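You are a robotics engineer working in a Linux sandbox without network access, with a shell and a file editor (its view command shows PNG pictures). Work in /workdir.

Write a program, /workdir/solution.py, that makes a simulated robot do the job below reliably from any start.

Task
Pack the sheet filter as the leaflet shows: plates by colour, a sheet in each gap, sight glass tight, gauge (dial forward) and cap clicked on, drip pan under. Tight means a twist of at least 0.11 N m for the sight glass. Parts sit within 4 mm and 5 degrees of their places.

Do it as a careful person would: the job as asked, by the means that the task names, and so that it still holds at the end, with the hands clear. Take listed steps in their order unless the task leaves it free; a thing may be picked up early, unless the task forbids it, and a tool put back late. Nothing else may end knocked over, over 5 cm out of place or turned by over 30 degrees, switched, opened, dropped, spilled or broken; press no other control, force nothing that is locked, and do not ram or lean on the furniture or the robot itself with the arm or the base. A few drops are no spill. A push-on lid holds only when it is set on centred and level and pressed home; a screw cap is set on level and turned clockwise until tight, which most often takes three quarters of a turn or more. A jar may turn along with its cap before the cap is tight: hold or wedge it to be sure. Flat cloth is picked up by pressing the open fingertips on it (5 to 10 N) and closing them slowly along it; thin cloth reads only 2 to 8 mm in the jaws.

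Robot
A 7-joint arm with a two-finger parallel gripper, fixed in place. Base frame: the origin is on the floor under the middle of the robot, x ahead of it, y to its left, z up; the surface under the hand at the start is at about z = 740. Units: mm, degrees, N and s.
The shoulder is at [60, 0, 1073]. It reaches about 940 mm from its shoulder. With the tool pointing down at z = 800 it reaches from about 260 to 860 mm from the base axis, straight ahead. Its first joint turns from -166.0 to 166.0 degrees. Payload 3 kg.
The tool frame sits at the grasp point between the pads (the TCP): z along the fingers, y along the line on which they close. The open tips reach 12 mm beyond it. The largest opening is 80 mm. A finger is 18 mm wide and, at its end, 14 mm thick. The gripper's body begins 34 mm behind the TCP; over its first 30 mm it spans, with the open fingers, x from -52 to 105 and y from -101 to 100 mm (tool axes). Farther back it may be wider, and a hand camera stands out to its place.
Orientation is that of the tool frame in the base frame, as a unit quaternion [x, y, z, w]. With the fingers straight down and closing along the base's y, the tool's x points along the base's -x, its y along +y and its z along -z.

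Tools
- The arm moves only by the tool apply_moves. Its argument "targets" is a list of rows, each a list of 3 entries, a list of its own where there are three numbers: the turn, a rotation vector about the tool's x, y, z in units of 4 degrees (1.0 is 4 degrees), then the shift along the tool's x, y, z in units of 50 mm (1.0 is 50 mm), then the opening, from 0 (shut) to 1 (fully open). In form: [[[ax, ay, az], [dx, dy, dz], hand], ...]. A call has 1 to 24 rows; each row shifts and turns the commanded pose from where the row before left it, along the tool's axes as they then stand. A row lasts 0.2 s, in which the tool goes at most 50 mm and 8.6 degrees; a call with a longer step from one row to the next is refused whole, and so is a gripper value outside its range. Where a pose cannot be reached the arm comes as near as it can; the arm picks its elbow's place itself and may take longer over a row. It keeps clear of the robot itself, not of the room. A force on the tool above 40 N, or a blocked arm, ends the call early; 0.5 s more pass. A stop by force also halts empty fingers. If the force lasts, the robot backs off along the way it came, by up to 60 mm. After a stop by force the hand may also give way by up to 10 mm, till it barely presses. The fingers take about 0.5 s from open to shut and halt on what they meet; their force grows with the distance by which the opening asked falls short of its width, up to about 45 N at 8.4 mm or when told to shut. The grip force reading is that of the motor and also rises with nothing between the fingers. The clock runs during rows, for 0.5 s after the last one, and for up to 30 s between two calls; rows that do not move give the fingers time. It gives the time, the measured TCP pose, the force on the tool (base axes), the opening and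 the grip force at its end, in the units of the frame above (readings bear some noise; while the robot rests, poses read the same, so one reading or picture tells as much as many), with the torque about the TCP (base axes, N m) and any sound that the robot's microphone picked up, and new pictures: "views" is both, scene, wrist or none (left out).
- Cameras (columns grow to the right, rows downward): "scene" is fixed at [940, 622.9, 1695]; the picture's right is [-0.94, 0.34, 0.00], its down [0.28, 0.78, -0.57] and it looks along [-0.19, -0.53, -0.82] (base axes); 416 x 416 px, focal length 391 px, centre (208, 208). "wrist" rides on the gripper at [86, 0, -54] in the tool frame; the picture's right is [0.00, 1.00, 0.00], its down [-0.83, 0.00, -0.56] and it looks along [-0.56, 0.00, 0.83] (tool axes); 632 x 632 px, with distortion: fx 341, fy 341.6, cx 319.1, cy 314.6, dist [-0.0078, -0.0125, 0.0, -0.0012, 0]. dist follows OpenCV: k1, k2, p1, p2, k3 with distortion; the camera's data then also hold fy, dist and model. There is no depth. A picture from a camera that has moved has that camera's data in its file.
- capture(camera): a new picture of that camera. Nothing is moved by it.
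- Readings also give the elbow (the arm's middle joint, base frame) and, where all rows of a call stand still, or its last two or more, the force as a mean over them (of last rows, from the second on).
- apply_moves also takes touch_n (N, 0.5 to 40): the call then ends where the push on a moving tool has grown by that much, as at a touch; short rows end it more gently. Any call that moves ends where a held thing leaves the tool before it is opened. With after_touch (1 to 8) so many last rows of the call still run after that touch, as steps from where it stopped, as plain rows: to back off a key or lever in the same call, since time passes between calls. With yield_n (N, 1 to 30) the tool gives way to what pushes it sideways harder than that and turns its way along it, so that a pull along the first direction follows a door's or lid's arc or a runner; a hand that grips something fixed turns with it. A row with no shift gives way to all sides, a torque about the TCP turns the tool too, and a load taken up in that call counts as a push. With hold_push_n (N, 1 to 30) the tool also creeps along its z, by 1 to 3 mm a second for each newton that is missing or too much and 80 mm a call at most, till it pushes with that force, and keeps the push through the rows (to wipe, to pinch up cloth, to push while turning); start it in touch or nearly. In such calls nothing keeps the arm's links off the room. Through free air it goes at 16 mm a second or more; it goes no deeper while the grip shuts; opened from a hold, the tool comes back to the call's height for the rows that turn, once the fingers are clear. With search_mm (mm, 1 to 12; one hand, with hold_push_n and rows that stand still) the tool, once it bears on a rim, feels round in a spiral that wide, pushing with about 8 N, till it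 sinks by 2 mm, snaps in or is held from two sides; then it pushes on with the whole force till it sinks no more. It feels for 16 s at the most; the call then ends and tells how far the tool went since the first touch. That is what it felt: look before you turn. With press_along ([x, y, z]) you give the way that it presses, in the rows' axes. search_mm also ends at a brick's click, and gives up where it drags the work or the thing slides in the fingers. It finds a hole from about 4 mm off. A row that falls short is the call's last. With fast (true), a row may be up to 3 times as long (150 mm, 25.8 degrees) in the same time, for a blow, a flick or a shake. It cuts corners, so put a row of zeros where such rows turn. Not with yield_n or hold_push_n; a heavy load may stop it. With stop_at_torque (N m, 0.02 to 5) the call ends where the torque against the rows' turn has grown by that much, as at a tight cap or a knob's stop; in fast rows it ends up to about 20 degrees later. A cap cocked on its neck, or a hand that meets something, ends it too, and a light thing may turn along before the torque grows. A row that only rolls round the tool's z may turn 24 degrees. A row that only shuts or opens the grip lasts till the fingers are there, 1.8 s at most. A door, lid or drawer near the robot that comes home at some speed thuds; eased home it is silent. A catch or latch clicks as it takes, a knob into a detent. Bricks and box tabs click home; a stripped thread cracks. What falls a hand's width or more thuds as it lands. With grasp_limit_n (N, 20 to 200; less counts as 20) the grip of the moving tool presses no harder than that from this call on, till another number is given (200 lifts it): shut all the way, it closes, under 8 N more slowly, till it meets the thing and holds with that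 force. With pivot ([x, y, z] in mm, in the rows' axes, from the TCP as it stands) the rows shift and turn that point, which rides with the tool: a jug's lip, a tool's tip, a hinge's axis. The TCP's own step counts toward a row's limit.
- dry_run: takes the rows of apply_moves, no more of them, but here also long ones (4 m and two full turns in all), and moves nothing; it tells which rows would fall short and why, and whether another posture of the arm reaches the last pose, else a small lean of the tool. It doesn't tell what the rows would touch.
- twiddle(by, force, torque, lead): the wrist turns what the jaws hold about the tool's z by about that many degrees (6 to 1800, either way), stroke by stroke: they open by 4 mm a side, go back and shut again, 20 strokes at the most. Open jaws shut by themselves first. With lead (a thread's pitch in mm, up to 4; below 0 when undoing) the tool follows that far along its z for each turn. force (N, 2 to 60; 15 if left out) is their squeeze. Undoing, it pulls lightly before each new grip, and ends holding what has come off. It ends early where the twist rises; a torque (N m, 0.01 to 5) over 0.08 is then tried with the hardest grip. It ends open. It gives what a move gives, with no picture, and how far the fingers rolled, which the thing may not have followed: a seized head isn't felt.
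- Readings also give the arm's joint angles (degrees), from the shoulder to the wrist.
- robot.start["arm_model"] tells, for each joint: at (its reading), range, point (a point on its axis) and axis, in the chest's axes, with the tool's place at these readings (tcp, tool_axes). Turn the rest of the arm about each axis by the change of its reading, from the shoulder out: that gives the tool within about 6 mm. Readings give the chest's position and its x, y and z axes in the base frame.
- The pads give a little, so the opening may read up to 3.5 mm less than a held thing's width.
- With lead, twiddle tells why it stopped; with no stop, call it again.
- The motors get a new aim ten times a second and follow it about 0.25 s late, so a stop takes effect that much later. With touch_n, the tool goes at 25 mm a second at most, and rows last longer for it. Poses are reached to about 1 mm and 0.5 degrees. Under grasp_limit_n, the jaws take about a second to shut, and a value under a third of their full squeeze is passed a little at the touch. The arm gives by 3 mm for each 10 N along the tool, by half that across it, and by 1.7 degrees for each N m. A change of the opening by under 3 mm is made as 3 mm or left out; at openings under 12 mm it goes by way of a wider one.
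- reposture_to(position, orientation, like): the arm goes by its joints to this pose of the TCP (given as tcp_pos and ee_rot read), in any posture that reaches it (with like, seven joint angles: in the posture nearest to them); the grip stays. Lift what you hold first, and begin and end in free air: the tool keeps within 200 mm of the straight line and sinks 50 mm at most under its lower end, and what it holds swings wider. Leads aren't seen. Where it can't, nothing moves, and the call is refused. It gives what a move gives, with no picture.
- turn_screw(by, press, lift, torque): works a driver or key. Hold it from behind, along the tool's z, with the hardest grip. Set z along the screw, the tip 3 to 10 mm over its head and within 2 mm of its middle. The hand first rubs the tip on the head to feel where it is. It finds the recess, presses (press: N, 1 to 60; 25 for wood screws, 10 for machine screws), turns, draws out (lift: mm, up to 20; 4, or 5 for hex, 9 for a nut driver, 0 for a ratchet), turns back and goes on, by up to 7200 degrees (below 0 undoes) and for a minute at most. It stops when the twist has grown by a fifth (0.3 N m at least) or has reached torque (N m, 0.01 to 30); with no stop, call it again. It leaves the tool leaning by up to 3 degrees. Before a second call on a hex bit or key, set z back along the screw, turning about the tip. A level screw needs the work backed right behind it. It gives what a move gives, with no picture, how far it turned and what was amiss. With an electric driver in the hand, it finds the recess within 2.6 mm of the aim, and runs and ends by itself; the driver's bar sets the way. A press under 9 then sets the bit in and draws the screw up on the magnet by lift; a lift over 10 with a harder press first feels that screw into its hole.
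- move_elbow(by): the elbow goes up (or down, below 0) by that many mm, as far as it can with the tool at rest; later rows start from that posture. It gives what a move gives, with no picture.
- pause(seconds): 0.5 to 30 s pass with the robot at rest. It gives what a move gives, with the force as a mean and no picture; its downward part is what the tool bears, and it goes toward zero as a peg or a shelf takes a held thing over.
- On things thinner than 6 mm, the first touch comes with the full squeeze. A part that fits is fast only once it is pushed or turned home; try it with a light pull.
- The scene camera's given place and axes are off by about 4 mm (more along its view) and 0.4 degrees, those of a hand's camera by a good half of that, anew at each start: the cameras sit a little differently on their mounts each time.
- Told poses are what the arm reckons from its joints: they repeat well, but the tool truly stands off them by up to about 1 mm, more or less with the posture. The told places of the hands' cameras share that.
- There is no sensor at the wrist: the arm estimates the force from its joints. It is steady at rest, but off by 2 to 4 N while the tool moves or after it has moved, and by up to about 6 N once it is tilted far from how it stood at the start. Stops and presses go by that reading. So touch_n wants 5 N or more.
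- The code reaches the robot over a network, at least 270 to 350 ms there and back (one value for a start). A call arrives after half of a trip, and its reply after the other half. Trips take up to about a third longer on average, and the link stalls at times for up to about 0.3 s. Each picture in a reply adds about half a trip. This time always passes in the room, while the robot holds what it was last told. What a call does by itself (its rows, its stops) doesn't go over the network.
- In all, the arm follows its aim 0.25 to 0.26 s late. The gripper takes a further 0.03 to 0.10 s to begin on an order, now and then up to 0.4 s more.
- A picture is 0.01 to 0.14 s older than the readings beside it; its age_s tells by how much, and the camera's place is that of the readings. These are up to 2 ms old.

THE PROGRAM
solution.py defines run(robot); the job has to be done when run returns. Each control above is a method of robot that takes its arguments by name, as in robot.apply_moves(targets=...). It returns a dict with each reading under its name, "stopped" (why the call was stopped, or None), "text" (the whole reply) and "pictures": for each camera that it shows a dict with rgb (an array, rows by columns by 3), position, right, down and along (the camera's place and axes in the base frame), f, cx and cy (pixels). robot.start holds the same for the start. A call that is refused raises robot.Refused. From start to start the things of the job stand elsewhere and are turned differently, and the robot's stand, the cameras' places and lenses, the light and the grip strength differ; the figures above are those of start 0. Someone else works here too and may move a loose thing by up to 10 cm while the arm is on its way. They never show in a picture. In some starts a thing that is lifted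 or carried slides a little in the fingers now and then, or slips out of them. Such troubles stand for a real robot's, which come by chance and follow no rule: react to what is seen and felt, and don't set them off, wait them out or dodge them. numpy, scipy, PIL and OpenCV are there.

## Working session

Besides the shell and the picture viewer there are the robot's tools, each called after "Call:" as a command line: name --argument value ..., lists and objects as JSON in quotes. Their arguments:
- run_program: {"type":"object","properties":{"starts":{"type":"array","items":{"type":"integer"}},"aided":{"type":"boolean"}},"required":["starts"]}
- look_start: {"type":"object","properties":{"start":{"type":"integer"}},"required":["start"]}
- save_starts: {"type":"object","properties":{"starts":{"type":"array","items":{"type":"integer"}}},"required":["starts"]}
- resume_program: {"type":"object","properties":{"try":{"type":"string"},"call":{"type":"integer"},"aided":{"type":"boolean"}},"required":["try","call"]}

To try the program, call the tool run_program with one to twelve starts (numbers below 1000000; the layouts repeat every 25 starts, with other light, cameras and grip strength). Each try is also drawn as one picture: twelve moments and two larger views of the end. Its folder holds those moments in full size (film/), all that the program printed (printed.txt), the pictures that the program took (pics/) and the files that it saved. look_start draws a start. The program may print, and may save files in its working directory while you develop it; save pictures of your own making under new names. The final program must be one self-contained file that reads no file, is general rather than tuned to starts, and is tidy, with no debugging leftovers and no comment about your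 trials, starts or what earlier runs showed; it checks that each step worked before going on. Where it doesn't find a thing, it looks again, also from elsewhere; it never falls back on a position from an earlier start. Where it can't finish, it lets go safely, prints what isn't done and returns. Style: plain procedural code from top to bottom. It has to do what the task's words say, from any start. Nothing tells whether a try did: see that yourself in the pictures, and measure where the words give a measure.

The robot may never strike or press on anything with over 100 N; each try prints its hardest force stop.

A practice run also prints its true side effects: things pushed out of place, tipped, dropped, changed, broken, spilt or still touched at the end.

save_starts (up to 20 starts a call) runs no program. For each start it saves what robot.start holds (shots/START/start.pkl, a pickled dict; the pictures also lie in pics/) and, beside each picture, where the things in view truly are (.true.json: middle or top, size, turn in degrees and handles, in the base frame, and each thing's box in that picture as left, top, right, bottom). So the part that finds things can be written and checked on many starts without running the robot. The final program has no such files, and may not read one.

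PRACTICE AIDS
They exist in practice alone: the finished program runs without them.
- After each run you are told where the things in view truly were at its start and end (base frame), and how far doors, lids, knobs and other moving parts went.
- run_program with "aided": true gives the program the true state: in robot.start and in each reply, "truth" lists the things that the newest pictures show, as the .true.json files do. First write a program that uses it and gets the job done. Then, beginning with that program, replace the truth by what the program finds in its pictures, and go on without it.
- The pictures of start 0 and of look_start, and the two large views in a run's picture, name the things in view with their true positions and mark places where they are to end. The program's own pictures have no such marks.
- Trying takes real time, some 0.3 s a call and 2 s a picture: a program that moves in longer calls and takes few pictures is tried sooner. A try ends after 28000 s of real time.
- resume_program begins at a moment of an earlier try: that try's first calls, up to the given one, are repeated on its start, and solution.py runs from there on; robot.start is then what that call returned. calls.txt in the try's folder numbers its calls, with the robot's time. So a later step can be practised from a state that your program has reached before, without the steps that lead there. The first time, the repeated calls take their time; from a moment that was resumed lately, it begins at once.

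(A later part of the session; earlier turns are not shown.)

Call:
run_program --starts '[110,111,112,113,114,115,116,117,118,119]'

```text
start 110: the program ran to its end; ended at 831 s after 358 calls; force stops 0; side effects: none; picture: runs/058_start110/film.png
truly, at the start (base frame, mm): inlet plate middle [419.0, -85.0, 813.0], turned 119.0 degrees; outlet plate middle [371.0, 3.0, 813.0], turned 119.0 degrees; inlet plate middle [395.0, -41.0, 813.0], turned 119.0 degrees; outlet plate middle [347.0, 47.0, 813.0], turned 119.0 degrees; filter sheet middle [717.0, -220.0, 810.0], turned 111.0 degrees; filter sheet middle [704.0, -184.0, 810.0], turned 111.0 degrees; filter sheet middle [691.0, -149.0, 810.0], turned 111.0 degrees; filter sheet middle [677.0, -113.0, 810.0], turned 111.0 degrees; filter sheet middle [664.0, -78.0, 810.0], turned 111.0 degrees; drip pan middle [656.0, 376.0, 755.0], turned 93.0 degrees; pressure gauge middle [758.0, 483.0, 790.0], turned 77.0 degrees; sight glass middle [683.0, 501.0, 787.0], turned 77.0 degrees; vent cap middle [612.0, 534.0, 757.0], turned 41.0 degrees; leaflet middle [368.0, 326.0, 873.0], turned 95.0 degrees
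truly, at the end (base frame, mm): inlet plate middle [591.0, 96.0, 843.0], turned 90.0 degrees; outlet plate middle [589.0, 122.0, 843.0], turned 90.0 degrees; inlet plate middle [589.0, 149.0, 843.0], turned 90.0 degrees; outlet plate middle [589.0, 173.0, 843.0], turned 90.0 degrees; filter sheet middle [589.0, 83.0, 840.0], turned 90.0 degrees; filter sheet middle [590.0, 109.0, 840.0], turned 90.0 degrees; filter sheet middle [590.0, 135.0, 840.0], turned 90.0 degrees; filter sheet middle [590.0, 161.0, 840.0], turned 90.0 degrees; filter sheet middle [591.0, 187.0, 840.0], turned 90.0 degrees; drip pan middle [608.0, 135.0, 755.0], turned 90.0 degrees; pressure gauge middle [588.0, 21.0, 895.0], turned 90.0 degrees; sight glass middle [590.0, 249.0, 891.0], turned -20.0 degrees; vent cap middle [590.0, 249.0, 928.0], turned 72.0 degrees; leaflet middle [368.0, 326.0, 873.0], turned 95.0 degrees
The filter is packed.

start 111: the program ran to its end; ended at 1438 s after 654 calls; force stops 0; side effects: none; picture: runs/058_start111/film.png
truly, at the start (base frame, mm): inlet plate middle [342.0, -487.0, 813.0], turned 74.0 degrees; outlet plate middle [370.0, -391.0, 813.0], turned 74.0 degrees; inlet plate middle [356.0, -439.0, 813.0], turned 74.0 degrees; outlet plate middle [384.0, -343.0, 813.0], turned 74.0 degrees; filter sheet middle [523.0, -641.0, 810.0], turned 61.0 degrees; filter sheet middle [541.0, -608.0, 810.0], turned 61.0 degrees; filter sheet middle [560.0, -575.0, 810.0], turned 61.0 degrees; filter sheet middle [578.0, -542.0, 810.0], turned 61.0 degrees; filter sheet middle [597.0, -508.0, 810.0], turned 61.0 degrees; drip pan middle [866.0, -295.0, 755.0], turned 40.0 degrees; pressure gauge middle [899.0, -193.0,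 756.0], turned 15.0 degrees; sight glass middle [900.0, -103.0, 787.0], turned 26.0 degrees; vent cap middle [860.0, -58.0, 757.0], turned -53.0 degrees; plate holder middle [363.0, -415.0, 753.0], turned 74.0 degrees
truly, at the end (base frame, mm): inlet plate middle [592.0, -384.0, 843.0], turned 45.0 degrees; outlet plate middle [609.0, -366.0, 843.0], turned 45.0 degrees; inlet plate middle [628.0, -347.0, 843.0], turned 45.0 degrees; outlet plate middle [646.0, -329.0, 843.0], turned 45.0 degrees; filter sheet middle [582.0, -393.0, 840.0], turned 45.0 degrees; filter sheet middle [601.0, -375.0, 840.0], turned 45.0 degrees; filter sheet middle [618.0, -356.0, 840.0], turned 45.0 degrees; filter sheet middle [637.0, -338.0, 840.0], turned 45.0 degrees; filter sheet middle [655.0, -319.0, 840.0], turned 45.0 degrees; drip pan middle [634.0, -372.0, 755.0], turned 45.0 degrees; pressure gauge middle [537.0, -436.0, 895.0], turned 45.0 degrees; sight glass middle [699.0, -276.0, 891.0], turned 47.0 degrees; vent cap middle [699.0, -276.0, 928.0], turned 120.0 degrees
The filter is packed.

start 112: the program ran to its end; ended at 823 s after 371 calls; force stops 0; side effects: none; picture: runs/058_start112/film.png
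truly, at the start (base frame, mm): inlet plate middle [90.0, -528.0, 813.0], turned 27.0 degrees; outlet plate middle [179.0, -483.0, 813.0], turned 27.0 degrees; inlet plate middle [135.0, -506.0, 813.0], turned 27.0 degrees; outlet plate middle [224.0, -461.0, 813.0], turned 27.0 degrees; filter sheet middle [377.0, -729.0, 810.0], turned 34.0 degrees; filter sheet middle [408.0, -707.0, 810.0], turned 34.0 degrees; filter sheet middle [440.0, -686.0, 810.0], turned 34.0 degrees; filter sheet middle [472.0, -665.0, 810.0], turned 34.0 degrees; filter sheet middle [503.0, -644.0, 810.0], turned 34.0 degrees; drip pan middle [609.0, -314.0, 755.0], turned -92.0 degrees; pressure gauge middle [861.0, -277.0, 790.0], turned 62.0 degrees; sight glass middle [792.0, -241.0, 787.0], turned 62.0 degrees; vent cap middle [730.0, -209.0, 757.0], turned 62.0 degrees; leaflet middle [474.0, -126.0, 873.0], turned 47.0 degrees
truly, at the end (base frame, mm): inlet plate middle [449.0, -454.0, 843.0], turned 45.0 degrees; outlet plate middle [468.0, -437.0, 843.0], turned 45.0 degrees; inlet plate middle [487.0, -418.0, 843.0], turned 45.0 degrees; outlet plate middle [505.0, -399.0, 843.0], turned 45.0 degrees; filter sheet middle [515.0, -391.0, 840.0], turned 45.0 degrees; filter sheet middle [496.0, -409.0, 840.0], turned 45.0 degrees; filter sheet middle [478.0, -427.0, 840.0], turned 45.0 degrees; filter sheet middle [460.0, -446.0, 840.0], turned 45.0 degrees; filter sheet middle [441.0, -465.0, 840.0], turned 45.0 degrees; drip pan middle [491.0, -440.0, 755.0], turned 45.0 degrees; pressure gauge middle [395.0, -507.0, 895.0], turned 45.0 degrees; sight glass middle [558.0, -347.0, 891.0], turned 0.0 degrees; vent cap middle [558.0, -347.0, 928.0], turned -157.0 degrees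; leaflet middle [474.0, -126.0, 873.0], turned 47.0 degrees
The filter is packed.

start 113: the program ran to its end; ended at 926 s after 403 calls; force stops 0; side effects: none; picture: runs/058_start113/film.png
truly, at the start (base frame, mm): inlet plate middle [418.0, -135.0, 813.0], turned 92.0 degrees; outlet plate middle [414.0, -35.0, 813.0], turned 92.0 degrees; inlet plate middle [416.0, -85.0, 813.0], turned 92.0 degrees; outlet plate middle [412.0, 15.0, 813.0], turned 92.0 degrees; filter sheet middle [673.0, -37.0, 810.0], turned 95.0 degrees; filter sheet middle [670.0, 1.0, 810.0], turned 95.0 degrees; filter sheet middle [667.0, 39.0, 810.0], turned 95.0 degrees; filter sheet middle [664.0, 77.0, 810.0], turned 95.0 degrees; filter sheet middle [661.0, 115.0, 810.0], turned 95.0 degrees; drip pan middle [612.0, 413.0, 755.0], turned 73.0 degrees; pressure gauge middle [605.0, 571.0, 790.0], turned 80.0 degrees; sight glass middle [551.0, 594.0, 764.0], turned -51.0 degrees; vent cap middle [477.0, 609.0, 757.0], turned -135.0 degrees; leaflet middle [295.0, 380.0, 873.0], turned 91.0 degrees; plate holder middle [415.0, -60.0, 753.0], turned 92.0 degrees
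truly, at the end (base frame, mm): inlet plate middle [539.0, 196.0, 843.0], turned 90.0 degrees; outlet plate middle [539.0, 222.0, 843.0], turned 90.0 degrees; inlet plate middle [538.0, 248.0, 843.0], turned 90.0 degrees; outlet plate middle [541.0, 274.0, 843.0], turned 90.0 degrees; filter sheet middle [539.0, 288.0, 840.0], turned 90.0 degrees; filter sheet middle [539.0, 260.0, 840.0], turned 90.0 degrees; filter sheet middle [540.0, 235.0, 840.0], turned 90.0 degrees; filter sheet middle [541.0, 208.0, 840.0], turned 90.0 degrees; filter sheet middle [540.0, 182.0, 840.0], turned 90.0 degrees; drip pan middle [558.0, 235.0, 755.0], turned 90.0 degrees; pressure gauge middle [538.0, 121.0, 895.0], turned 90.0 degrees; sight glass middle [540.0, 349.0, 891.0], turned 122.0 degrees; vent cap middle [540.0, 349.0, 928.0], turned 68.0 degrees; leaflet middle [295.0, 380.0, 873.0], turned 91.0 degrees
The filter is packed.

start 114: the program ran to its end; ended at 1018 s after 437 calls; force stops 0; side effects: none; picture: runs/058_start114/film.png
truly, at the start (base frame, mm): inlet plate middle [223.0, -420.0, 813.0], turned 30.0 degrees; outlet plate middle [309.0, -370.0, 813.0], turned 30.0 degrees; inlet plate middle [266.0, -395.0, 813.0], turned 30.0 degrees; outlet plate middle [353.0, -345.0, 813.0], turned 30.0 degrees; filter sheet middle [430.0, -619.0, 810.0], turned 46.0 degrees; filter sheet middle [456.0, -592.0, 810.0], turned 46.0 degrees; filter sheet middle [482.0, -564.0, 810.0], turned 46.0 degrees; filter sheet middle [509.0, -537.0, 810.0], turned 46.0 degrees; filter sheet middle [535.0, -509.0, 810.0], turned 46.0 degrees; drip pan middle [756.0, -258.0, 755.0], turned 10.0 degrees; pressure gauge middle [946.0, -122.0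, 759.0], turned -128.0 degrees; sight glass middle [890.0, -96.0, 787.0], turned 44.0 degrees; vent cap middle [845.0, -32.0, 757.0], turned 74.0 degrees; plate holder middle [288.0, -383.0, 753.0], turned 30.0 degrees
truly, at the end (base frame, mm): inlet plate middle [521.0, -313.0, 843.0], turned 45.0 degrees; outlet plate middle [538.0, -295.0, 843.0], turned 45.0 degrees; inlet plate middle [558.0, -276.0, 843.0], turned 45.0 degrees; outlet plate middle [575.0, -259.0, 843.0], turned 45.0 degrees; filter sheet middle [585.0, -249.0, 840.0], turned 45.0 degrees; filter sheet middle [567.0, -267.0, 840.0], turned 45.0 degrees; filter sheet middle [548.0, -286.0, 840.0], turned 45.0 degrees; filter sheet middle [530.0, -305.0, 840.0], turned 45.0 degrees; filter sheet middle [511.0, -324.0, 840.0], turned 45.0 degrees; drip pan middle [561.0, -300.0, 755.0], turned 45.0 degrees; pressure gauge middle [466.0, -366.0, 895.0], turned 45.0 degrees; sight glass middle [629.0, -206.0, 891.0], turned 101.0 degrees; vent cap middle [629.0, -206.0, 928.0], turned 30.0 degrees; plate holder middle [288.0, -383.0, 753.0], turned 30.0 degrees
The filter is packed.

start 115: the program ran to its end; ended at 23798 s after 10202 calls; force stops 0; side effects: none; picture: runs/058_start115/film.png
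truly, at the start (base frame, mm): inlet plate middle [512.0, -281.0, 813.0], turned 68.0 degrees; outlet plate middle [549.0, -188.0, 813.0], turned 68.0 degrees; inlet plate middle [531.0, -235.0, 813.0], turned 68.0 degrees; outlet plate middle [568.0, -142.0, 813.0], turned 68.0 degrees; filter sheet middle [756.0, -219.0, 810.0], turned 62.0 degrees; filter sheet middle [773.0, -186.0, 810.0], turned 62.0 degrees; filter sheet middle [791.0, -152.0, 810.0], turned 62.0 degrees; filter sheet middle [809.0, -118.0, 810.0], turned 62.0 degrees; filter sheet middle [826.0, -85.0, 810.0], turned 62.0 degrees; drip pan middle [678.0, 262.0, 755.0], turned 87.0 degrees; pressure gauge middle [706.0, 371.0, 790.0], turned 82.0 degrees; sight glass middle [630.0, 382.0, 787.0], turned 82.0 degrees; vent cap middle [560.0, 392.0, 757.0], turned 82.0 degrees; leaflet middle [405.0, 230.0, 873.0], turned 92.0 degrees; fittings board middle [635.0, 382.0, 752.0], turned 82.0 degrees; oak stave middle [602.0, 531.0, 800.0], turned 90.0 degrees
truly, at the end (base frame, mm): inlet plate middle [640.0, -3.0, 843.0], turned 90.0 degrees; outlet plate middle [639.0, 22.0, 843.0], turned 90.0 degrees; inlet plate middle [640.0, 49.0, 843.0], turned 90.0 degrees; outlet plate middle [638.0, 74.0, 843.0], turned 90.0 degrees; filter sheet middle [640.0, 88.0, 840.0], turned 90.0 degrees; filter sheet middle [640.0, 62.0, 840.0], turned 90.0 degrees; filter sheet middle [639.0, 36.0, 840.0], turned 90.0 degrees; filter sheet middle [639.0, 10.0, 840.0], turned 90.0 degrees; filter sheet middle [639.0, -17.0, 840.0], turned 90.0 degrees; drip pan middle [749.0, 413.0, 770.0], turned 93.0 degrees; pressure gauge middle [638.0, -79.0, 895.0], turned 90.0 degrees; sight glass middle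 [640.0, 149.0, 891.0], turned 36.0 degrees; vent cap middle [640.0, 149.0, 928.0], turned 19.0 degrees; leaflet middle [405.0, 230.0, 873.0], turned 92.0 degrees; fittings board middle [635.0, 382.0, 752.0], turned 82.0 degrees; oak stave middle [602.0, 531.0, 800.0], turned 90.0 degrees
Stopped: the drip pan is not where it was. Not done: drip pan.

start 116: the program ran to its end; ended at 794 s after 345 calls; force stops 0; side effects: none; picture: runs/058_start116/film.png
truly, at the start (base frame, mm): inlet plate middle [463.0, -428.0, 813.0], turned 122.0 degrees; outlet plate middle [409.0, -343.0, 813.0], turned 122.0 degrees; inlet plate middle [436.0, -386.0, 813.0], turned 122.0 degrees; outlet plate middle [382.0, -301.0, 813.0], turned 122.0 degrees; filter sheet middle [677.0, -490.0, 810.0], turned 67.0 degrees; filter sheet middle [692.0, -455.0, 810.0], turned 67.0 degrees; filter sheet middle [707.0, -420.0, 810.0], turned 67.0 degrees; filter sheet middle [721.0, -385.0, 810.0], turned 67.0 degrees; filter sheet middle [736.0, -350.0, 810.0], turned 67.0 degrees; drip pan middle [681.0, 106.0, 755.0], turned -76.0 degrees; pressure gauge middle [675.0, 288.0, 790.0], turned 97.0 degrees; sight glass middle [599.0, 279.0, 787.0], turned 97.0 degrees; vent cap middle [534.0, 258.0, 757.0], turned -40.0 degrees; plate holder middle [423.0, -364.0, 753.0], turned 122.0 degrees; leaflet middle [377.0, 146.0, 873.0], turned 90.0 degrees
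truly, at the end (base frame, mm): inlet plate middle [588.0, -153.0, 843.0], turned 90.0 degrees; outlet plate middle [590.0, -128.0, 843.0], turned 90.0 degrees; inlet plate middle [590.0, -101.0, 843.0], turned 90.0 degrees; outlet plate middle [589.0, -75.0, 843.0], turned 90.0 degrees; filter sheet middle [590.0, -167.0, 840.0], turned 90.0 degrees; filter sheet middle [589.0, -140.0, 840.0], turned 90.0 degrees; filter sheet middle [591.0, -115.0, 840.0], turned 90.0 degrees; filter sheet middle [589.0, -88.0, 840.0], turned 90.0 degrees; filter sheet middle [591.0, -63.0, 840.0], turned 90.0 degrees; drip pan middle [608.0, -115.0, 755.0], turned 90.0 degrees; pressure gauge middle [588.0, -229.0, 895.0], turned 90.0 degrees; sight glass middle [590.0, -1.0, 891.0], turned 117.0 degrees; vent cap middle [590.0, -1.0, 928.0], turned -20.0 degrees; leaflet middle [377.0, 146.0, 873.0], turned 90.0 degrees; plate holder middle [423.0, -364.0, 753.0], turned 123.0 degrees
The filter is packed.

start 117: the program ran to its end; ended at 872 s after 394 calls; force stops 0; side effects: none; picture: runs/058_start117/film.png
truly, at the start (base frame, mm): inlet plate middle [512.0, -290.0, 813.0], turned 91.0 degrees; outlet plate middle [510.0, -190.0, 813.0], turned 91.0 degrees; inlet plate middle [511.0, -240.0, 813.0], turned 91.0 degrees; outlet plate middle [510.0, -140.0, 813.0], turned 91.0 degrees; filter sheet middle [836.0, -253.0, 810.0], turned 91.0 degrees; filter sheet middle [835.0, -215.0, 810.0], turned 91.0 degrees; filter sheet middle [834.0, -177.0, 810.0], turned 91.0 degrees; filter sheet middle [834.0, -139.0, 810.0], turned 91.0 degrees; filter sheet middle [833.0, -101.0, 810.0], turned 91.0 degrees; drip pan middle [722.0,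 257.0, 755.0], turned 94.0 degrees; pressure gauge middle [694.0, 375.0, 790.0], turned 75.0 degrees; sight glass middle [600.0, 386.0, 763.0], turned -106.0 degrees; vent cap middle [553.0, 414.0, 757.0], turned 75.0 degrees; leaflet middle [399.0, 246.0, 873.0], turned 91.0 degrees; plate holder middle [511.0, -215.0, 753.0], turned 91.0 degrees
truly, at the end (base frame, mm): inlet plate middle [639.0, -3.0, 843.0], turned 90.0 degrees; outlet plate middle [640.0, 22.0, 843.0], turned 90.0 degrees; inlet plate middle [639.0, 49.0, 843.0], turned 90.0 degrees; outlet plate middle [640.0, 74.0, 843.0], turned 90.0 degrees; filter sheet middle [639.0, -18.0, 840.0], turned 90.0 degrees; filter sheet middle [640.0, 8.0, 840.0], turned 90.0 degrees; filter sheet middle [640.0, 35.0, 840.0], turned 90.0 degrees; filter sheet middle [640.0, 61.0, 840.0], turned 90.0 degrees; filter sheet middle [640.0, 87.0, 840.0], turned 90.0 degrees; drip pan middle [659.0, 35.0, 755.0], turned 90.0 degrees; pressure gauge middle [638.0, -79.0, 895.0], turned 90.0 degrees; sight glass middle [640.0, 149.0, 891.0], turned 37.0 degrees; vent cap middle [640.0, 149.0, 928.0], turned -105.0 degrees; leaflet middle [399.0, 246.0, 873.0], turned 91.0 degrees; plate holder middle [511.0, -215.0, 753.0], turned 91.0 degrees
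The filter is packed.

start 118: the program ran to its end; ended at 885 s after 379 calls; force stops 0; side effects: none; picture: runs/058_start118/film.png
truly, at the start (base frame, mm): inlet plate middle [115.0, -517.0, 813.0], turned 41.0 degrees; outlet plate middle [190.0, -452.0, 813.0], turned 41.0 degrees; inlet plate middle [152.0, -484.0, 813.0], turned 41.0 degrees; outlet plate middle [228.0, -419.0, 813.0], turned 41.0 degrees; filter sheet middle [381.0, -603.0, 810.0], turned 25.0 degrees; filter sheet middle [415.0, -588.0, 810.0], turned 25.0 degrees; filter sheet middle [450.0, -572.0, 810.0], turned 25.0 degrees; filter sheet middle [484.0, -556.0, 810.0], turned 25.0 degrees; filter sheet middle [519.0, -540.0, 810.0], turned 25.0 degrees; drip pan middle [628.0, -243.0, 755.0], turned 73.0 degrees; pressure gauge middle [775.0, -116.0, 759.0], turned -95.0 degrees; sight glass middle [722.0, -104.0, 787.0], turned 59.0 degrees; vent cap middle [643.0, -62.0, 757.0], turned -173.0 degrees; leaflet middle [406.0, -109.0, 873.0], turned 45.0 degrees
truly, at the end (base frame, mm): inlet plate middle [449.0, -383.0, 843.0], turned 45.0 degrees; outlet plate middle [467.0, -366.0, 843.0], turned 45.0 degrees; inlet plate middle [487.0, -347.0, 843.0], turned 45.0 degrees; outlet plate middle [503.0, -329.0, 843.0], turned 45.0 degrees; filter sheet middle [440.0, -393.0, 840.0], turned 45.0 degrees; filter sheet middle [459.0, -375.0, 840.0], turned 45.0 degrees; filter sheet middle [477.0, -356.0, 840.0], turned 45.0 degrees; filter sheet middle [494.0, -338.0, 840.0], turned 45.0 degrees; filter sheet middle [513.0, -320.0, 840.0], turned 45.0 degrees; drip pan middle [490.0, -371.0, 755.0], turned 45.0 degrees; pressure gauge middle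 [395.0, -436.0, 895.0], turned 45.0 degrees; sight glass middle [558.0, -276.0, 891.0], turned 83.0 degrees; vent cap middle [558.0, -276.0, 928.0], turned 145.0 degrees; leaflet middle [406.0, -109.0, 873.0], turned 45.0 degrees
The filter is packed.

start 119: the program ran to its end; ended at 1521 s after 645 calls; force stops 1, the hardest at 40 N; side effects: none; picture: runs/058_start119/film.png
truly, at the start (base frame, mm): inlet plate middle [499.0, -110.0, 813.0], turned 96.0 degrees; outlet plate middle [488.0, -11.0, 813.0], turned 96.0 degrees; inlet plate middle [493.0, -60.0, 813.0], turned 96.0 degrees; outlet plate middle [482.0, 39.0, 813.0], turned 96.0 degrees; filter sheet middle [641.0, -249.0, 810.0], turned 56.0 degrees; filter sheet middle [662.0, -218.0, 810.0], turned 56.0 degrees; filter sheet middle [683.0, -186.0, 810.0], turned 56.0 degrees; filter sheet middle [704.0, -155.0, 810.0], turned 56.0 degrees; filter sheet middle [726.0, -123.0, 810.0], turned 56.0 degrees; drip pan middle [754.0, 329.0, 755.0], turned 88.0 degrees; pressure gauge middle [622.0, 409.0, 764.0], turned -148.0 degrees; sight glass middle [720.0, 517.0, 787.0], turned 63.0 degrees; vent cap middle [658.0, 549.0, 757.0], turned 63.0 degrees; plate holder middle [491.0, -35.0, 753.0], turned 96.0 degrees; leaflet middle [499.0, 395.0, 873.0], turned 89.0 degrees
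truly, at the end (base frame, mm): inlet plate middle [689.0, 97.0, 843.0], turned 90.0 degrees; outlet plate middle [689.0, 122.0, 843.0], turned 90.0 degrees; inlet plate middle [689.0, 149.0, 843.0], turned 90.0 degrees; outlet plate middle [690.0, 174.0, 843.0], turned 90.0 degrees; filter sheet middle [690.0, 188.0, 840.0], turned 90.0 degrees; filter sheet middle [689.0, 162.0, 840.0], turned 90.0 degrees; filter sheet middle [690.0, 135.0, 840.0], turned 90.0 degrees; filter sheet middle [690.0, 110.0, 840.0], turned 90.0 degrees; filter sheet middle [690.0, 83.0, 840.0], turned 90.0 degrees; drip pan middle [708.0, 135.0, 755.0], turned 90.0 degrees; pressure gauge middle [688.0, 21.0, 895.0], turned 90.0 degrees; sight glass middle [690.0, 249.0, 891.0], turned -81.0 degrees; vent cap middle [690.0, 249.0, 928.0], turned -138.0 degrees
The filter is packed.
```

```bash
cd /workdir; ls runs/058_start115 | head; ls runs/058_start115/pics | wc -l; sed -n '1,3p' runs/058_start115/calls.txt | cut -c1-200; sed -n '300,480p' runs/058_start115/calls.txt | cut -c1-140 | awk 'NR%3==0'; df -h /workdir | tail -1
```

```text
calls.txt
film
film.png
pics
printed.txt
solution.py
8100
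1 1.8 s reposture_to
2 2.1 s capture
3 4.5 s reposture_to
302 672.3 s apply_moves
305 677.2 s apply_moves
308 682.2 s apply_moves
311 689.0 s apply_moves
314 694.3 s apply_moves
317 699.3 s apply_moves
320 703.3 s apply_moves
323 711.4 s reposture_to
326 718.6 s reposture_to
329 722.3 s apply_moves
332 727.1 s reposture_to
335 731.4 s apply_moves
338 739.3 s capture
341 746.7 s reposture_to
344 754.6 s capture
347 761.1 s reposture_to
350 770.2 s capture
353 776.5 s reposture_to
356 780.2 s capture
359 786.6 s reposture_to
362 800.3 s capture
365 806.4 s reposture_to
368 810.1 s capture
371 816.7 s reposture_to
374 830.3 s capture
377 837.3 s apply_moves
380 843.7 s apply_moves
383 852.2 s capture
386 859.3 s reposture_to
389 866.6 s capture
392 873.7 s apply_moves
395 880.0 s apply_moves
398 887.8 s capture
401 895.3 s reposture_to
404 902.7 s capture
407 909.8 s apply_moves
410 916.2 s apply_moves
413 924.1 s capture
416 931.5 s reposture_to
419 939.2 s capture
422 946.4 s apply_moves
425 952.8 s apply_moves
428 960.6 s capture
431 967.9 s reposture_to
434 975.6 s capture
437 982.7 s apply_moves
440 989.0 s apply_moves
443 996.8 s capture
446 1004.1 s reposture_to
449 1011.8 s capture
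452 1018.9 s apply_moves
455 1025.2 s apply_moves
458 1033.1 s capture
461 1040.3 s reposture_to
464 1047.6 s capture
467 1054.6 s apply_moves
470 1061.0 s apply_moves
473 1069.0 s capture
476 1076.2 s reposture_to
479 1082.8 s capture
/dev/vda        252G   31G   52G  38% /
```

View /workdir/runs/058_start115/film.png

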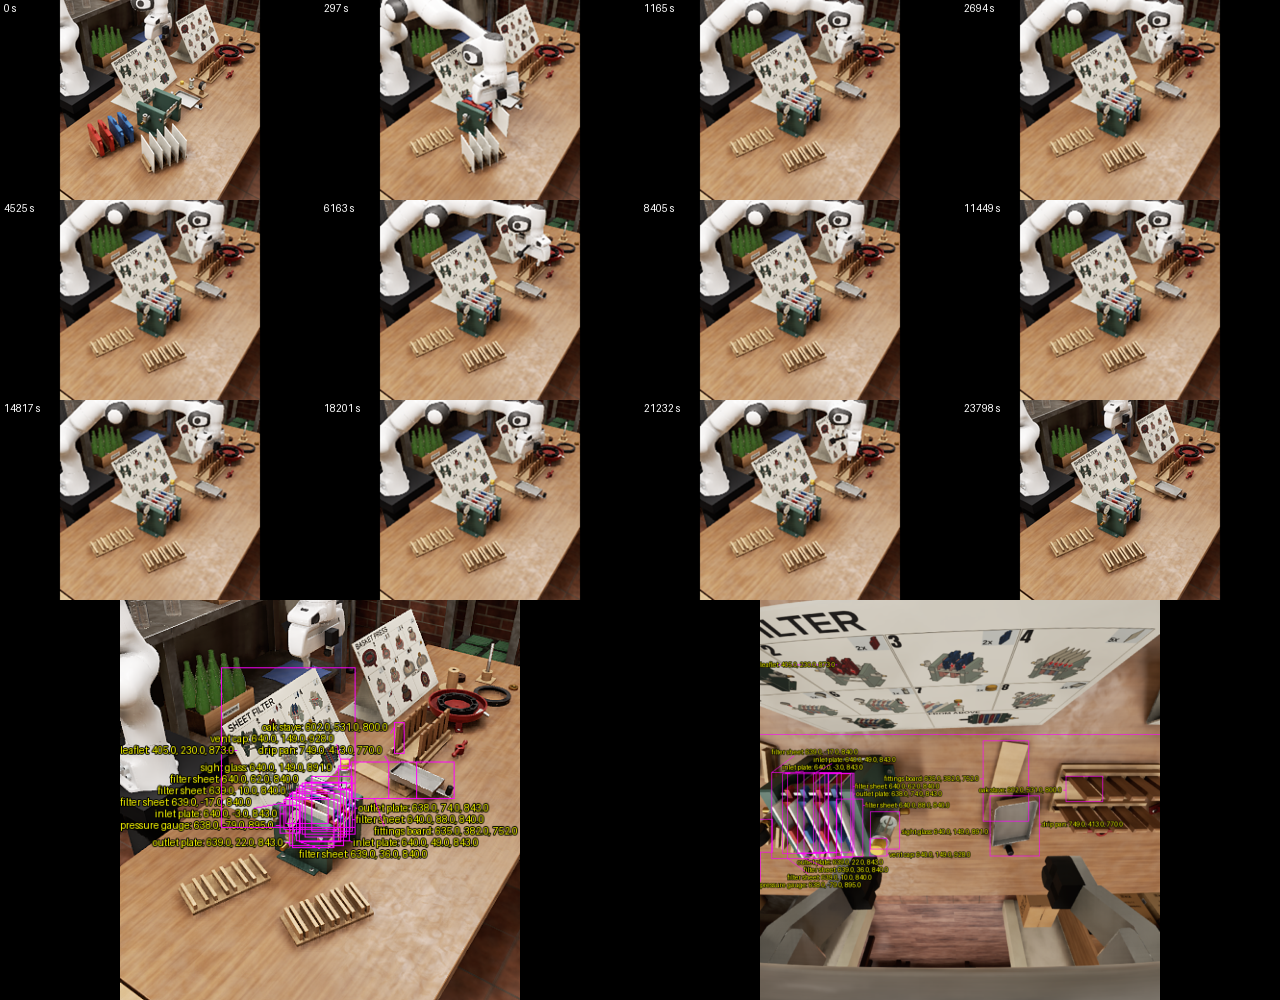

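```bash
cd /workdir; sed -n '1085,1440p' solution.py
```

```text
def way_out(job, tools, distance, aside):
    """Tool poses drawn back along the fingers. Where the hand is in under the filter's rails, it steps away from them
    on the first 17 mm, by no more than aside."""
    back, front = drawn_back(tools, distance), on_filter(job, 0, -140, 0)
    depth = (tools[..., :3, 3] - front[:3, 3]) @ front[:3, 1]
    back[..., :3, 3] -= min(1, distance / 17) * np.clip(depth, 0, aside)[..., None] * front[:3, 1]
    return back


def hindrance(job, tools):
    """An added cost for tool poses like those on the way to which the hand has met something."""
    body = [(0, 100, -60, 1), (0, -100, -60, 1), (0, 0, 0, 1)]
    return sum(150 * (np.abs((tools - tool) @ np.transpose(body)).max((1, 2)) < 25) for tool in job["hindered"])


def rate_grips(job, name, T, grips, placing=False, need=1.0):
    """For each family of grips that the arm can make on a thing at a pose: the least cost, and the grip."""
    shape, best = job["things"][name][0], {}
    if not grips:
        return best
    tools = T @ np.array([grip["pose"] for grip in grips])
    tilt = np.degrees(np.arccos(np.clip(-tools[:, 2, 2], -1, 1)))
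    openings = np.array([grip["thickness"] + shape["release"] if placing else grip["opening"] for grip in grips])
    lifted, bother = raised(tools, shape["lift"] + placing * shape["sag"]), 0.6 * tilt + hindrance(job, tools)
    tools[:, 2, 3] += [placing * grip["drop"] for grip in grips]
    paths = np.stack([tools, drawn_back(tools, 25), drawn_back(tools), lifted], 1)
    for opening in np.unique(openings[tilt < 70]):
        some = np.flatnonzero((openings == opening) & (tilt < 70))
        for k, cost in zip(some, rate_paths(job, paths[some], opening, (name,), need)[:, -1]):
            family, cost = grips[k]["family"] or id(grips[k]), cost + bother[k] + grips[k]["cost"] / 2
            if cost < best.get(family, (np.inf,))[0]:
                best[family] = cost, grips[k]
    return best


def link(taking, placing):
    """The cheapest way to take a thing and place it without changing the hold: cost, first grip and second grip."""
    return min(((taking[family][0] + placing[family][0], taking[family][1], placing[family][1])
                for family in taking if family in placing), key=lambda way: way[0], default=(np.inf, None, None))


def free_stands(job, name):
    """Poses in which a thing can be set down on bare table between the other things, within easy reach."""
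    shape, others = job["things"][name][0], others_than(job, name)
    known = [carry(T, other["corners"] * (other is not LEAFLET))[:, :2] for other, T in job["things"].values()]
    hull = ConvexHull(np.vstack(known + [on_filter(job, 0, PAN_ENTRY - 60, 0)[:2, 3]])).equations
    spots = carry(on_filter(job, 0, 0, 0), np.mgrid[-500:500:15, -400:400:15, 5:6].reshape(3, -1).T)
    spots = spots[(spots[:, :2] @ hull[:, :2].T + hull[:, 2] < -20).all(1)]
    room = np.minimum(distance_to(others, spots), distance_to(others, spots + 80 * Z))
    reach = np.linalg.norm((spots - job["arm"]["point"][0])[:, :2], axis=1)
    chosen = []
    for k in np.argsort(0.15 * np.abs(reach - 560) - room):
        roomy = room[k] > min(shape["radius"], 65)
        if roomy and len(chosen) < 6 and all(np.linalg.norm(spots[k] - spot) > 90 for spot in chosen):
            chosen.append(spots[k])
    stands = [flat(*spot[:2], TABLE, yaw) @ pose(-carry(rest, shape["middle"]) * (1, 1, 0)) @ rest
              for spot in chosen for rest, span in shape["stands"] for yaw in range(0, span, 45)]
    return [T for T in stands if distance_to(others, carry(T, shape["at"])).min() > 6]


def square_up(job, name):
    """Settles what no picture can tell: a lying glass's roll, and which way round a plate or a sheet is. A thing
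    that seems to sink into the table is raised."""
    shape, T = job["things"][name]
    if name in PLATES + SHEETS:
        T = facing_front(job, T)
    if shape is PAN:
        T = flat(*T[:2, 3], TABLE, yaw_of(T))
    if shape is GLASS and angle_between(T[:3, 2], Z) > 20:
        level = unit(np.cross(Z, T[:3, 2]))
        T = pose(T[:3, 3], np.c_[level, np.cross(T[:3, 2], level), T[:3, 2]])
    job["things"][name] = shape, raised(T, max(0, TABLE - carry(T, shape["corners"])[:, 2].min()))


def plan_move(job, name, goal, most_lean=180):
    """The next move of a thing towards its goal: its cost, the grips to take and to place it, and where it is placed.

    Where one hold won't do, the thing is first set down on the table, twice at the most."""
    square_up(job, name)
    shape, T = job["things"][name]
    here = rate_grips(job, name, T, shape["grips"])
    there = rate_grips(job, name, goal, [grip for grip in shape["grips"] if grip["lean"] <= most_lean], True)
    ways = [(*link(here, there), goal)]
    for stops in (1, 2):
        if min(way[0] for way in ways) < 150 * stops or not (here and there):
            break
        grips = [grip for grip in shape["grips"] if stops == 2 or grip["family"] or id(grip) in here.keys() | there]
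        stands = free_stands(job, name)
        rated = [rate_grips(job, name, stand, grips, need=2) for stand in stands]
        last = [link(some, there)[0] for some in rated]
        for stand, some, finish in zip(stands, rated, last):
            cost, take, place = link(here, some)
            if take and stops == 2:
                finish = min(link(some, other)[0] + rest + 40 for other, rest in zip(rated, last))
            ways.append((cost + finish + 40, take, place, stand))
    return min(ways, key=lambda way: way[0])


def ease_of(job, name, wanted):
    """How many ways there are to take a thing. The wanted ones count most, and those that lack some room a little."""
    shape, T = job["things"][name]
    return sum(weight * (20 if family in wanted else 1) for need, weight in ((2, 1), (-8, 0.2), (-25, 0.04))
               for family in rate_grips(job, name, T, shape["grips"], need=need))


def openness(job, name):
    """How clear of the others a thing lies, and how well within the arm's reach."""
    reach = np.linalg.norm((middle_of(job, name) - job["arm"]["point"][0])[:2])
    return min(gap_round(job, [name]), 20) - 0.1 * abs(reach - 480)


def on_top_of(job, base):
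    """The names of a thing and of those that lie or stand on it."""
    shape, T = job["things"][base]
    return [base] + [name for name in job["things"] if name != base and "holder" in shape
                     and (np.abs(carry(inverse(T), middle_of(job, name))) < shape["corners"].max(0))[:2].all()]


def shifted(job, names, shift):
    """The job as it would be with some things shifted."""
    return job | dict(things={name: (shape, pose(shift * (name in names)) @ T)
                              for name, (shape, T) in job["things"].items()})


def gap_round(job, names):
    points = np.vstack([carry(T, shape["at"]) for shape, T in map(job["things"].get, names)])
    return distance_to(others_than(job, *names), points).min()


def pad_grips(job, name):
    """Ways to press the nearly shut fingers on a thing from above."""
    shape, T = job["things"][name]
    pads = carry(T, np.reshape(shape.get("pads", []), (-1, 3)))
    if shape is not PAN:
        pads = pads[distance_to([(shape, T)], pads + 3 * Z) > 2]
    grips = [make_grip(pad + tip_depth(lean) * Z, turn(Z, yaw_of(T)) @ way, lean, 0, PAD_OPENING, 70 + 0.6 * lean)
             for pad in pads for way in ways_round(15) for lean in (0, 4, 8, 15, 30, 45)]
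    return [grip | dict(pose=inverse(T) @ grip["pose"]) for grip in grips]


def plan_drags(job, base):
    """The ways in which a thing can be drawn along the table, each as a grip and a shift.

    A holder stays within 40 mm of where it was found."""
    names, grips, ways = on_top_of(job, base), pad_grips(job, base), []
    if not grips:
        return ways
    shape, T = job["things"][base]
    home = job["homes"].setdefault(base, T) if "holder" in shape else T
    tools, gap = T @ np.array([grip["pose"] for grip in grips]), min(4, gap_round(job, names) - 1)
    first = rate_paths(job, np.stack([drawn_back(tools), tools], 1), PAD_OPENING, (base,))[:, -1]
    first += [grip["cost"] for grip in grips]
    some = np.flatnonzero(np.isfinite(first))
    for way in ways_round(30) if len(some) else ():
        shift = (home - T)[:3, 3] * (1, 1, 0) + 40 * way
        if all(gap_round(shifted(job, names, share * shift), names) > gap for share in (0.3, 0.6, 1)):
            ends = pose(shift) @ tools[some]
            paths = np.stack([pose(shift / 2) @ tools[some], ends, drawn_back(ends)], 1)
            cost = first[some] + rate_paths(job, paths, PAD_OPENING, names)[:, -1]
            if np.isfinite(cost.min()):
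                ways.append((grips[some[cost.argmin()]], shift))
    return ways


# ---------------------------------------------------------------- taking and placing

def confirm(job, name, views, play, least, doubts=()):
    """Whether the pictures show a thing about where it is thought to be, or off that by one of the doubts.
    If so, its pose is brought up to date."""
    (shape, T), others = job["things"][name], others_than(job, name)
    seen, share = max((refine(views, shape, T @ doubt, others, play, (10, 7, 4, 3, 2))
                       for doubt in (pose(), *doubts)), key=lambda found: found[1])
    if share < least or name in PLATES and colour_share(views, shape, seen, others) < 0.3:
        return False
    job["things"][name] = shape, seen
    return True


def find_dial(job, views):
    """Turns the gauge's model round if the pictures show the dark back where the dial should be."""
    T, evidence = job["things"]["gauge"][1], 0
    for view in views:
        prepare(view, [])
        facing = unit(view["eye"][:3, 3] - carry(T, 52 * Z)) @ T[:3, 1]
        face = carry(T @ flat(0, 11 * np.sign(facing), 52), rod(12, 0 * Y, 0.1 * Y))
        column, row = np.round(project(view, face[in_sight(view, face, others_than(job, "gauge"))])).astype(int).T
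        evidence += facing ** 3 * (view["colours"][COLOURS.index("black"), row, column] / 255 - 0.4).sum()
    job["things"]["gauge"] = GAUGE, T @ flat(0, 0, 0, 180 * (evidence < -0.3))


def locate(job, name):
    """Looks at a thing from two sides. If it isn't where it was, searches for it and looks at it again."""
    square_up(job, name)
    shape = job["things"][name][0]
    set_opening(job, 80)
    distances = 3 * shape["radius"] * np.array([1, 1.25, 1.6]) + 60 * (shape["radius"] < 70)
    for searched in (False, True):
        centre = middle_of(job, name)
        views = look_round(job, centre, distances, (-45, 45), name=name)
        if confirm(job, name, views, shape["play"], 0.55, shape["doubts"]) or searched:
            break
        find(job, name, shape, views + [look_at(job, centre, (330, 400), pitch=80)], centre, 150)
    if shape is GAUGE:
        find_dial(job, views)
    square_up(job, name)


def come_in(job, name, tool, aside):
    """Feels the way down to a tool pose from a little above it. The pose counts as hindered unless it is reached."""
    job["hindered"].append(tool)
    slide(job, way_out(job, tool, 30, aside))
    if aside and feel_to(job, way_out(job, tool, 17, aside)) > 2.5 or feel_to(job, tool) > 2.5:
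        raise Trouble(f"something is in the fingers' way to the {name}")
    job["hindered"].pop()


def go_out(job, aside=0):
    tool = job["aim"]
    for distance in (17, 50) if aside else (50,):
        slide(job, way_out(job, tool, distance, aside), 15)


def close_in(job, name, grip):
    """Brings the open fingers round a thing, after a last look at it from close by."""
    set_opening(job, grip["opening"])
    travel(job, way_out(job, job["things"][name][1] @ grip["pose"], 50, grip["aside"]))
    if not confirm(job, name, [take_picture(job)], (3, 3, 0, 0, 0, 3), 0.4):
        raise Trouble(f"the {name} is not where it was")
    come_in(job, name, job["things"][name][1] @ grip["pose"], grip["aside"])


def take_hold(job, name, grip):
    close_in(job, name, grip)
    set_opening(job, 0)
    if not has_hold(job, grip["thickness"]):
        set_opening(job, grip["opening"])
        raise Trouble(f"the fingers missed the {name}")
    shape, T = job["things"].pop(name)
    job["held"] = grip | dict(name=name, shape=shape, pose=inverse(grip["pose"]), origin=T)


def check_hold(job):
    if not has_hold(job, job["held"]["thickness"]):
        raise Trouble(f"the {job['held']['name']} slipped out of the fingers")


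def carrying(job, goal, height=0):
    """The tool pose that brings the held thing to a pose, or to a height above it."""
    return raised(goal @ inverse(job["held"]["pose"]), height)


def fit_in_hand(view, shape, expected, others):
    """The pose of a held thing, which may have slid and turned between the pads, and how well it fits."""
    tool, best = view["tool"], (-np.inf, 0, expected)
    down, closing, dial = unit(-tool[2, :3] * (1, 0, 1)), tool[:3, 1], expected[:3, 1]
    axes, play = tool[:3, :3], (1.5, 0.3, 1.5, 0.3, 2, 0.3)
    if shape is GAUGE and abs(dial @ closing) < 0.5:
        axes, play = np.c_[np.cross(closing, dial), closing, dial], (1.5, 0.3, 1, 0.3, 0.5, 3)
    angles = 0, -4, 4, -9, 9, -15, 15, -20, 20, -24, 24
    for sunk, angle in [(sunk, angle) for sunk in range(0, 25, 3) for angle in angles]:
        guess = tool @ pose(sunk * down, turn(Y, angle)) @ inverse(tool) @ expected
        T, share = refine([view], shape, guess, others, play, (14, 8, 5, 3, 2), axes)
        merit = share - 0.0025 * sum(apart(T, expected)) - 0.08 * bool(sunk or angle)
        if merit > best[0]:
            best = merit, share, T
        if best[0] > 0.85:
            break
    return best[1:]


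def look_in_hand(job):
    """Sees how the thing sits between the fingers, in case it has slid."""
    check_hold(job)
    view, held = take_picture(job), job["held"]
    share, T = fit_in_hand(view, held["shape"], view["tool"] @ held["pose"], list(job["things"].values()))
    if share > 0.3:
        held["pose"] = inverse(view["tool"]) @ T


def release(job):
    """Eases off, opens the fingers a little and draws the hand back."""
    held, job["held"] = job["held"], None
    job["things"][held["name"]] = held["shape"], tool_pose(job) @ held["pose"]
    slide(job, raised(job["aim"], np.clip((tool_pose(job) - job["aim"])[2, 3], 0, 1.5)))
    set_opening(job, held["thickness"] + held["shape"]["release"])
    go_out(job, held["aside"])


def set_down(job, goal, nudges=((0, 0),), slack=9, ledge=TABLE):
    """Lowers the held thing to a pose, or till the fingertips are at the height of a ledge. If it meets something on
    the way, lifts it and tries again a little aside."""
    for x, y in nudges:
        look_in_hand(job)
        aim, lift = goal @ flat(x, y, 0), job["held"]["shape"]["lift"]
        slide(job, carrying(job, aim, lift))
        slide(job, carrying(job, aim, lift - 8))
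        tips = carry(carrying(job, aim), box(-9, 9, 0, 0, 12, 12))[:, 2].min()
        left = feel_to(job, carrying(job, aim, max(-1.5, ledge - tips)))
        check_hold(job)
        if left < slack:
            return
        slide(job, carrying(job, aim, lift))
    raise Trouble(f"the {job['held']['name']} doesn't go down")


def let_go(job):
    """Frees the hand after trouble. A thing that is still held is put back where it came from."""
    held = job["held"]
    if held and has_hold(job, held["thickness"]):
        home = job["homes"].get(held["name"], held["origin"])
        try:
            slide(job, raised(job["aim"], 25))
            travel(job, carrying(job, home, held["shape"]["lift"]))
            set_down(job, home, ((0, 0), (1, 0), (-1, 0)))
        except Trouble:
            feel_to(job, raised(job["aim"], TABLE + 15 - job["aim"][2, 3]))
    if held:
        release(job)
    else:
        back_off(job)


def lift_out(job):
    """Lifts the held thing. One that leans in its slot is first set upright, or it may jam and lift its holder."""
    held, origin = job["held"], job["held"]["origin"]
    if held["name"] in PLATES + SHEETS and 0.5 < angle_between(origin[:3, 2], Z) < 5:
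        held["origin"] = flat(*origin[:3, 3], yaw_of(origin))
        slide(job, carrying(job, held["origin"]))
    slide(job, raised(job["aim"], held["shape"]["lift"]), 20)
    check_hold(job)


def move(job, name, take, place, target, finish=set_down):
    """Takes a thing, carries it to a pose unless it sits there already, and fits it there."""
    there = misplacement(job, name, target)[0] < 8
    take_hold(job, name, take)
    held = job["held"]
    held.update(pose=inverse(place["pose"]), origin=held["origin"] @ take["pose"] @ inverse(place["pose"]))
    if not there or apart(held["origin"], target)[1] > 8:
        lift_out(job)
        travel(job, carrying(job, target, held["shape"]["lift"] + held["shape"]["sag"]))
    finish(job, target)
    release(job)


def drag(job, name, grip, shift):
    """Presses the fingers on a thing and draws it, with whatever lies on it, along the table."""
    names, tool = on_top_of(job, name), job["things"][name][1] @ grip["pose"]
    set_opening(job, grip["opening"])
    travel(job, way_out(job, tool, 50, grip["aside"]))
    come_in(job, name, raised(tool, 3), grip["aside"])
    push = dict(press_along=(-tool[2, :3]).tolist())
    send(job, rest_rows(job, 6), hold_push_n=8, **push)
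    start = job["aim"] = tool_pose(job)
    slide(job, pose(shift) @ start, 4, hold_push_n=8, **push)
```

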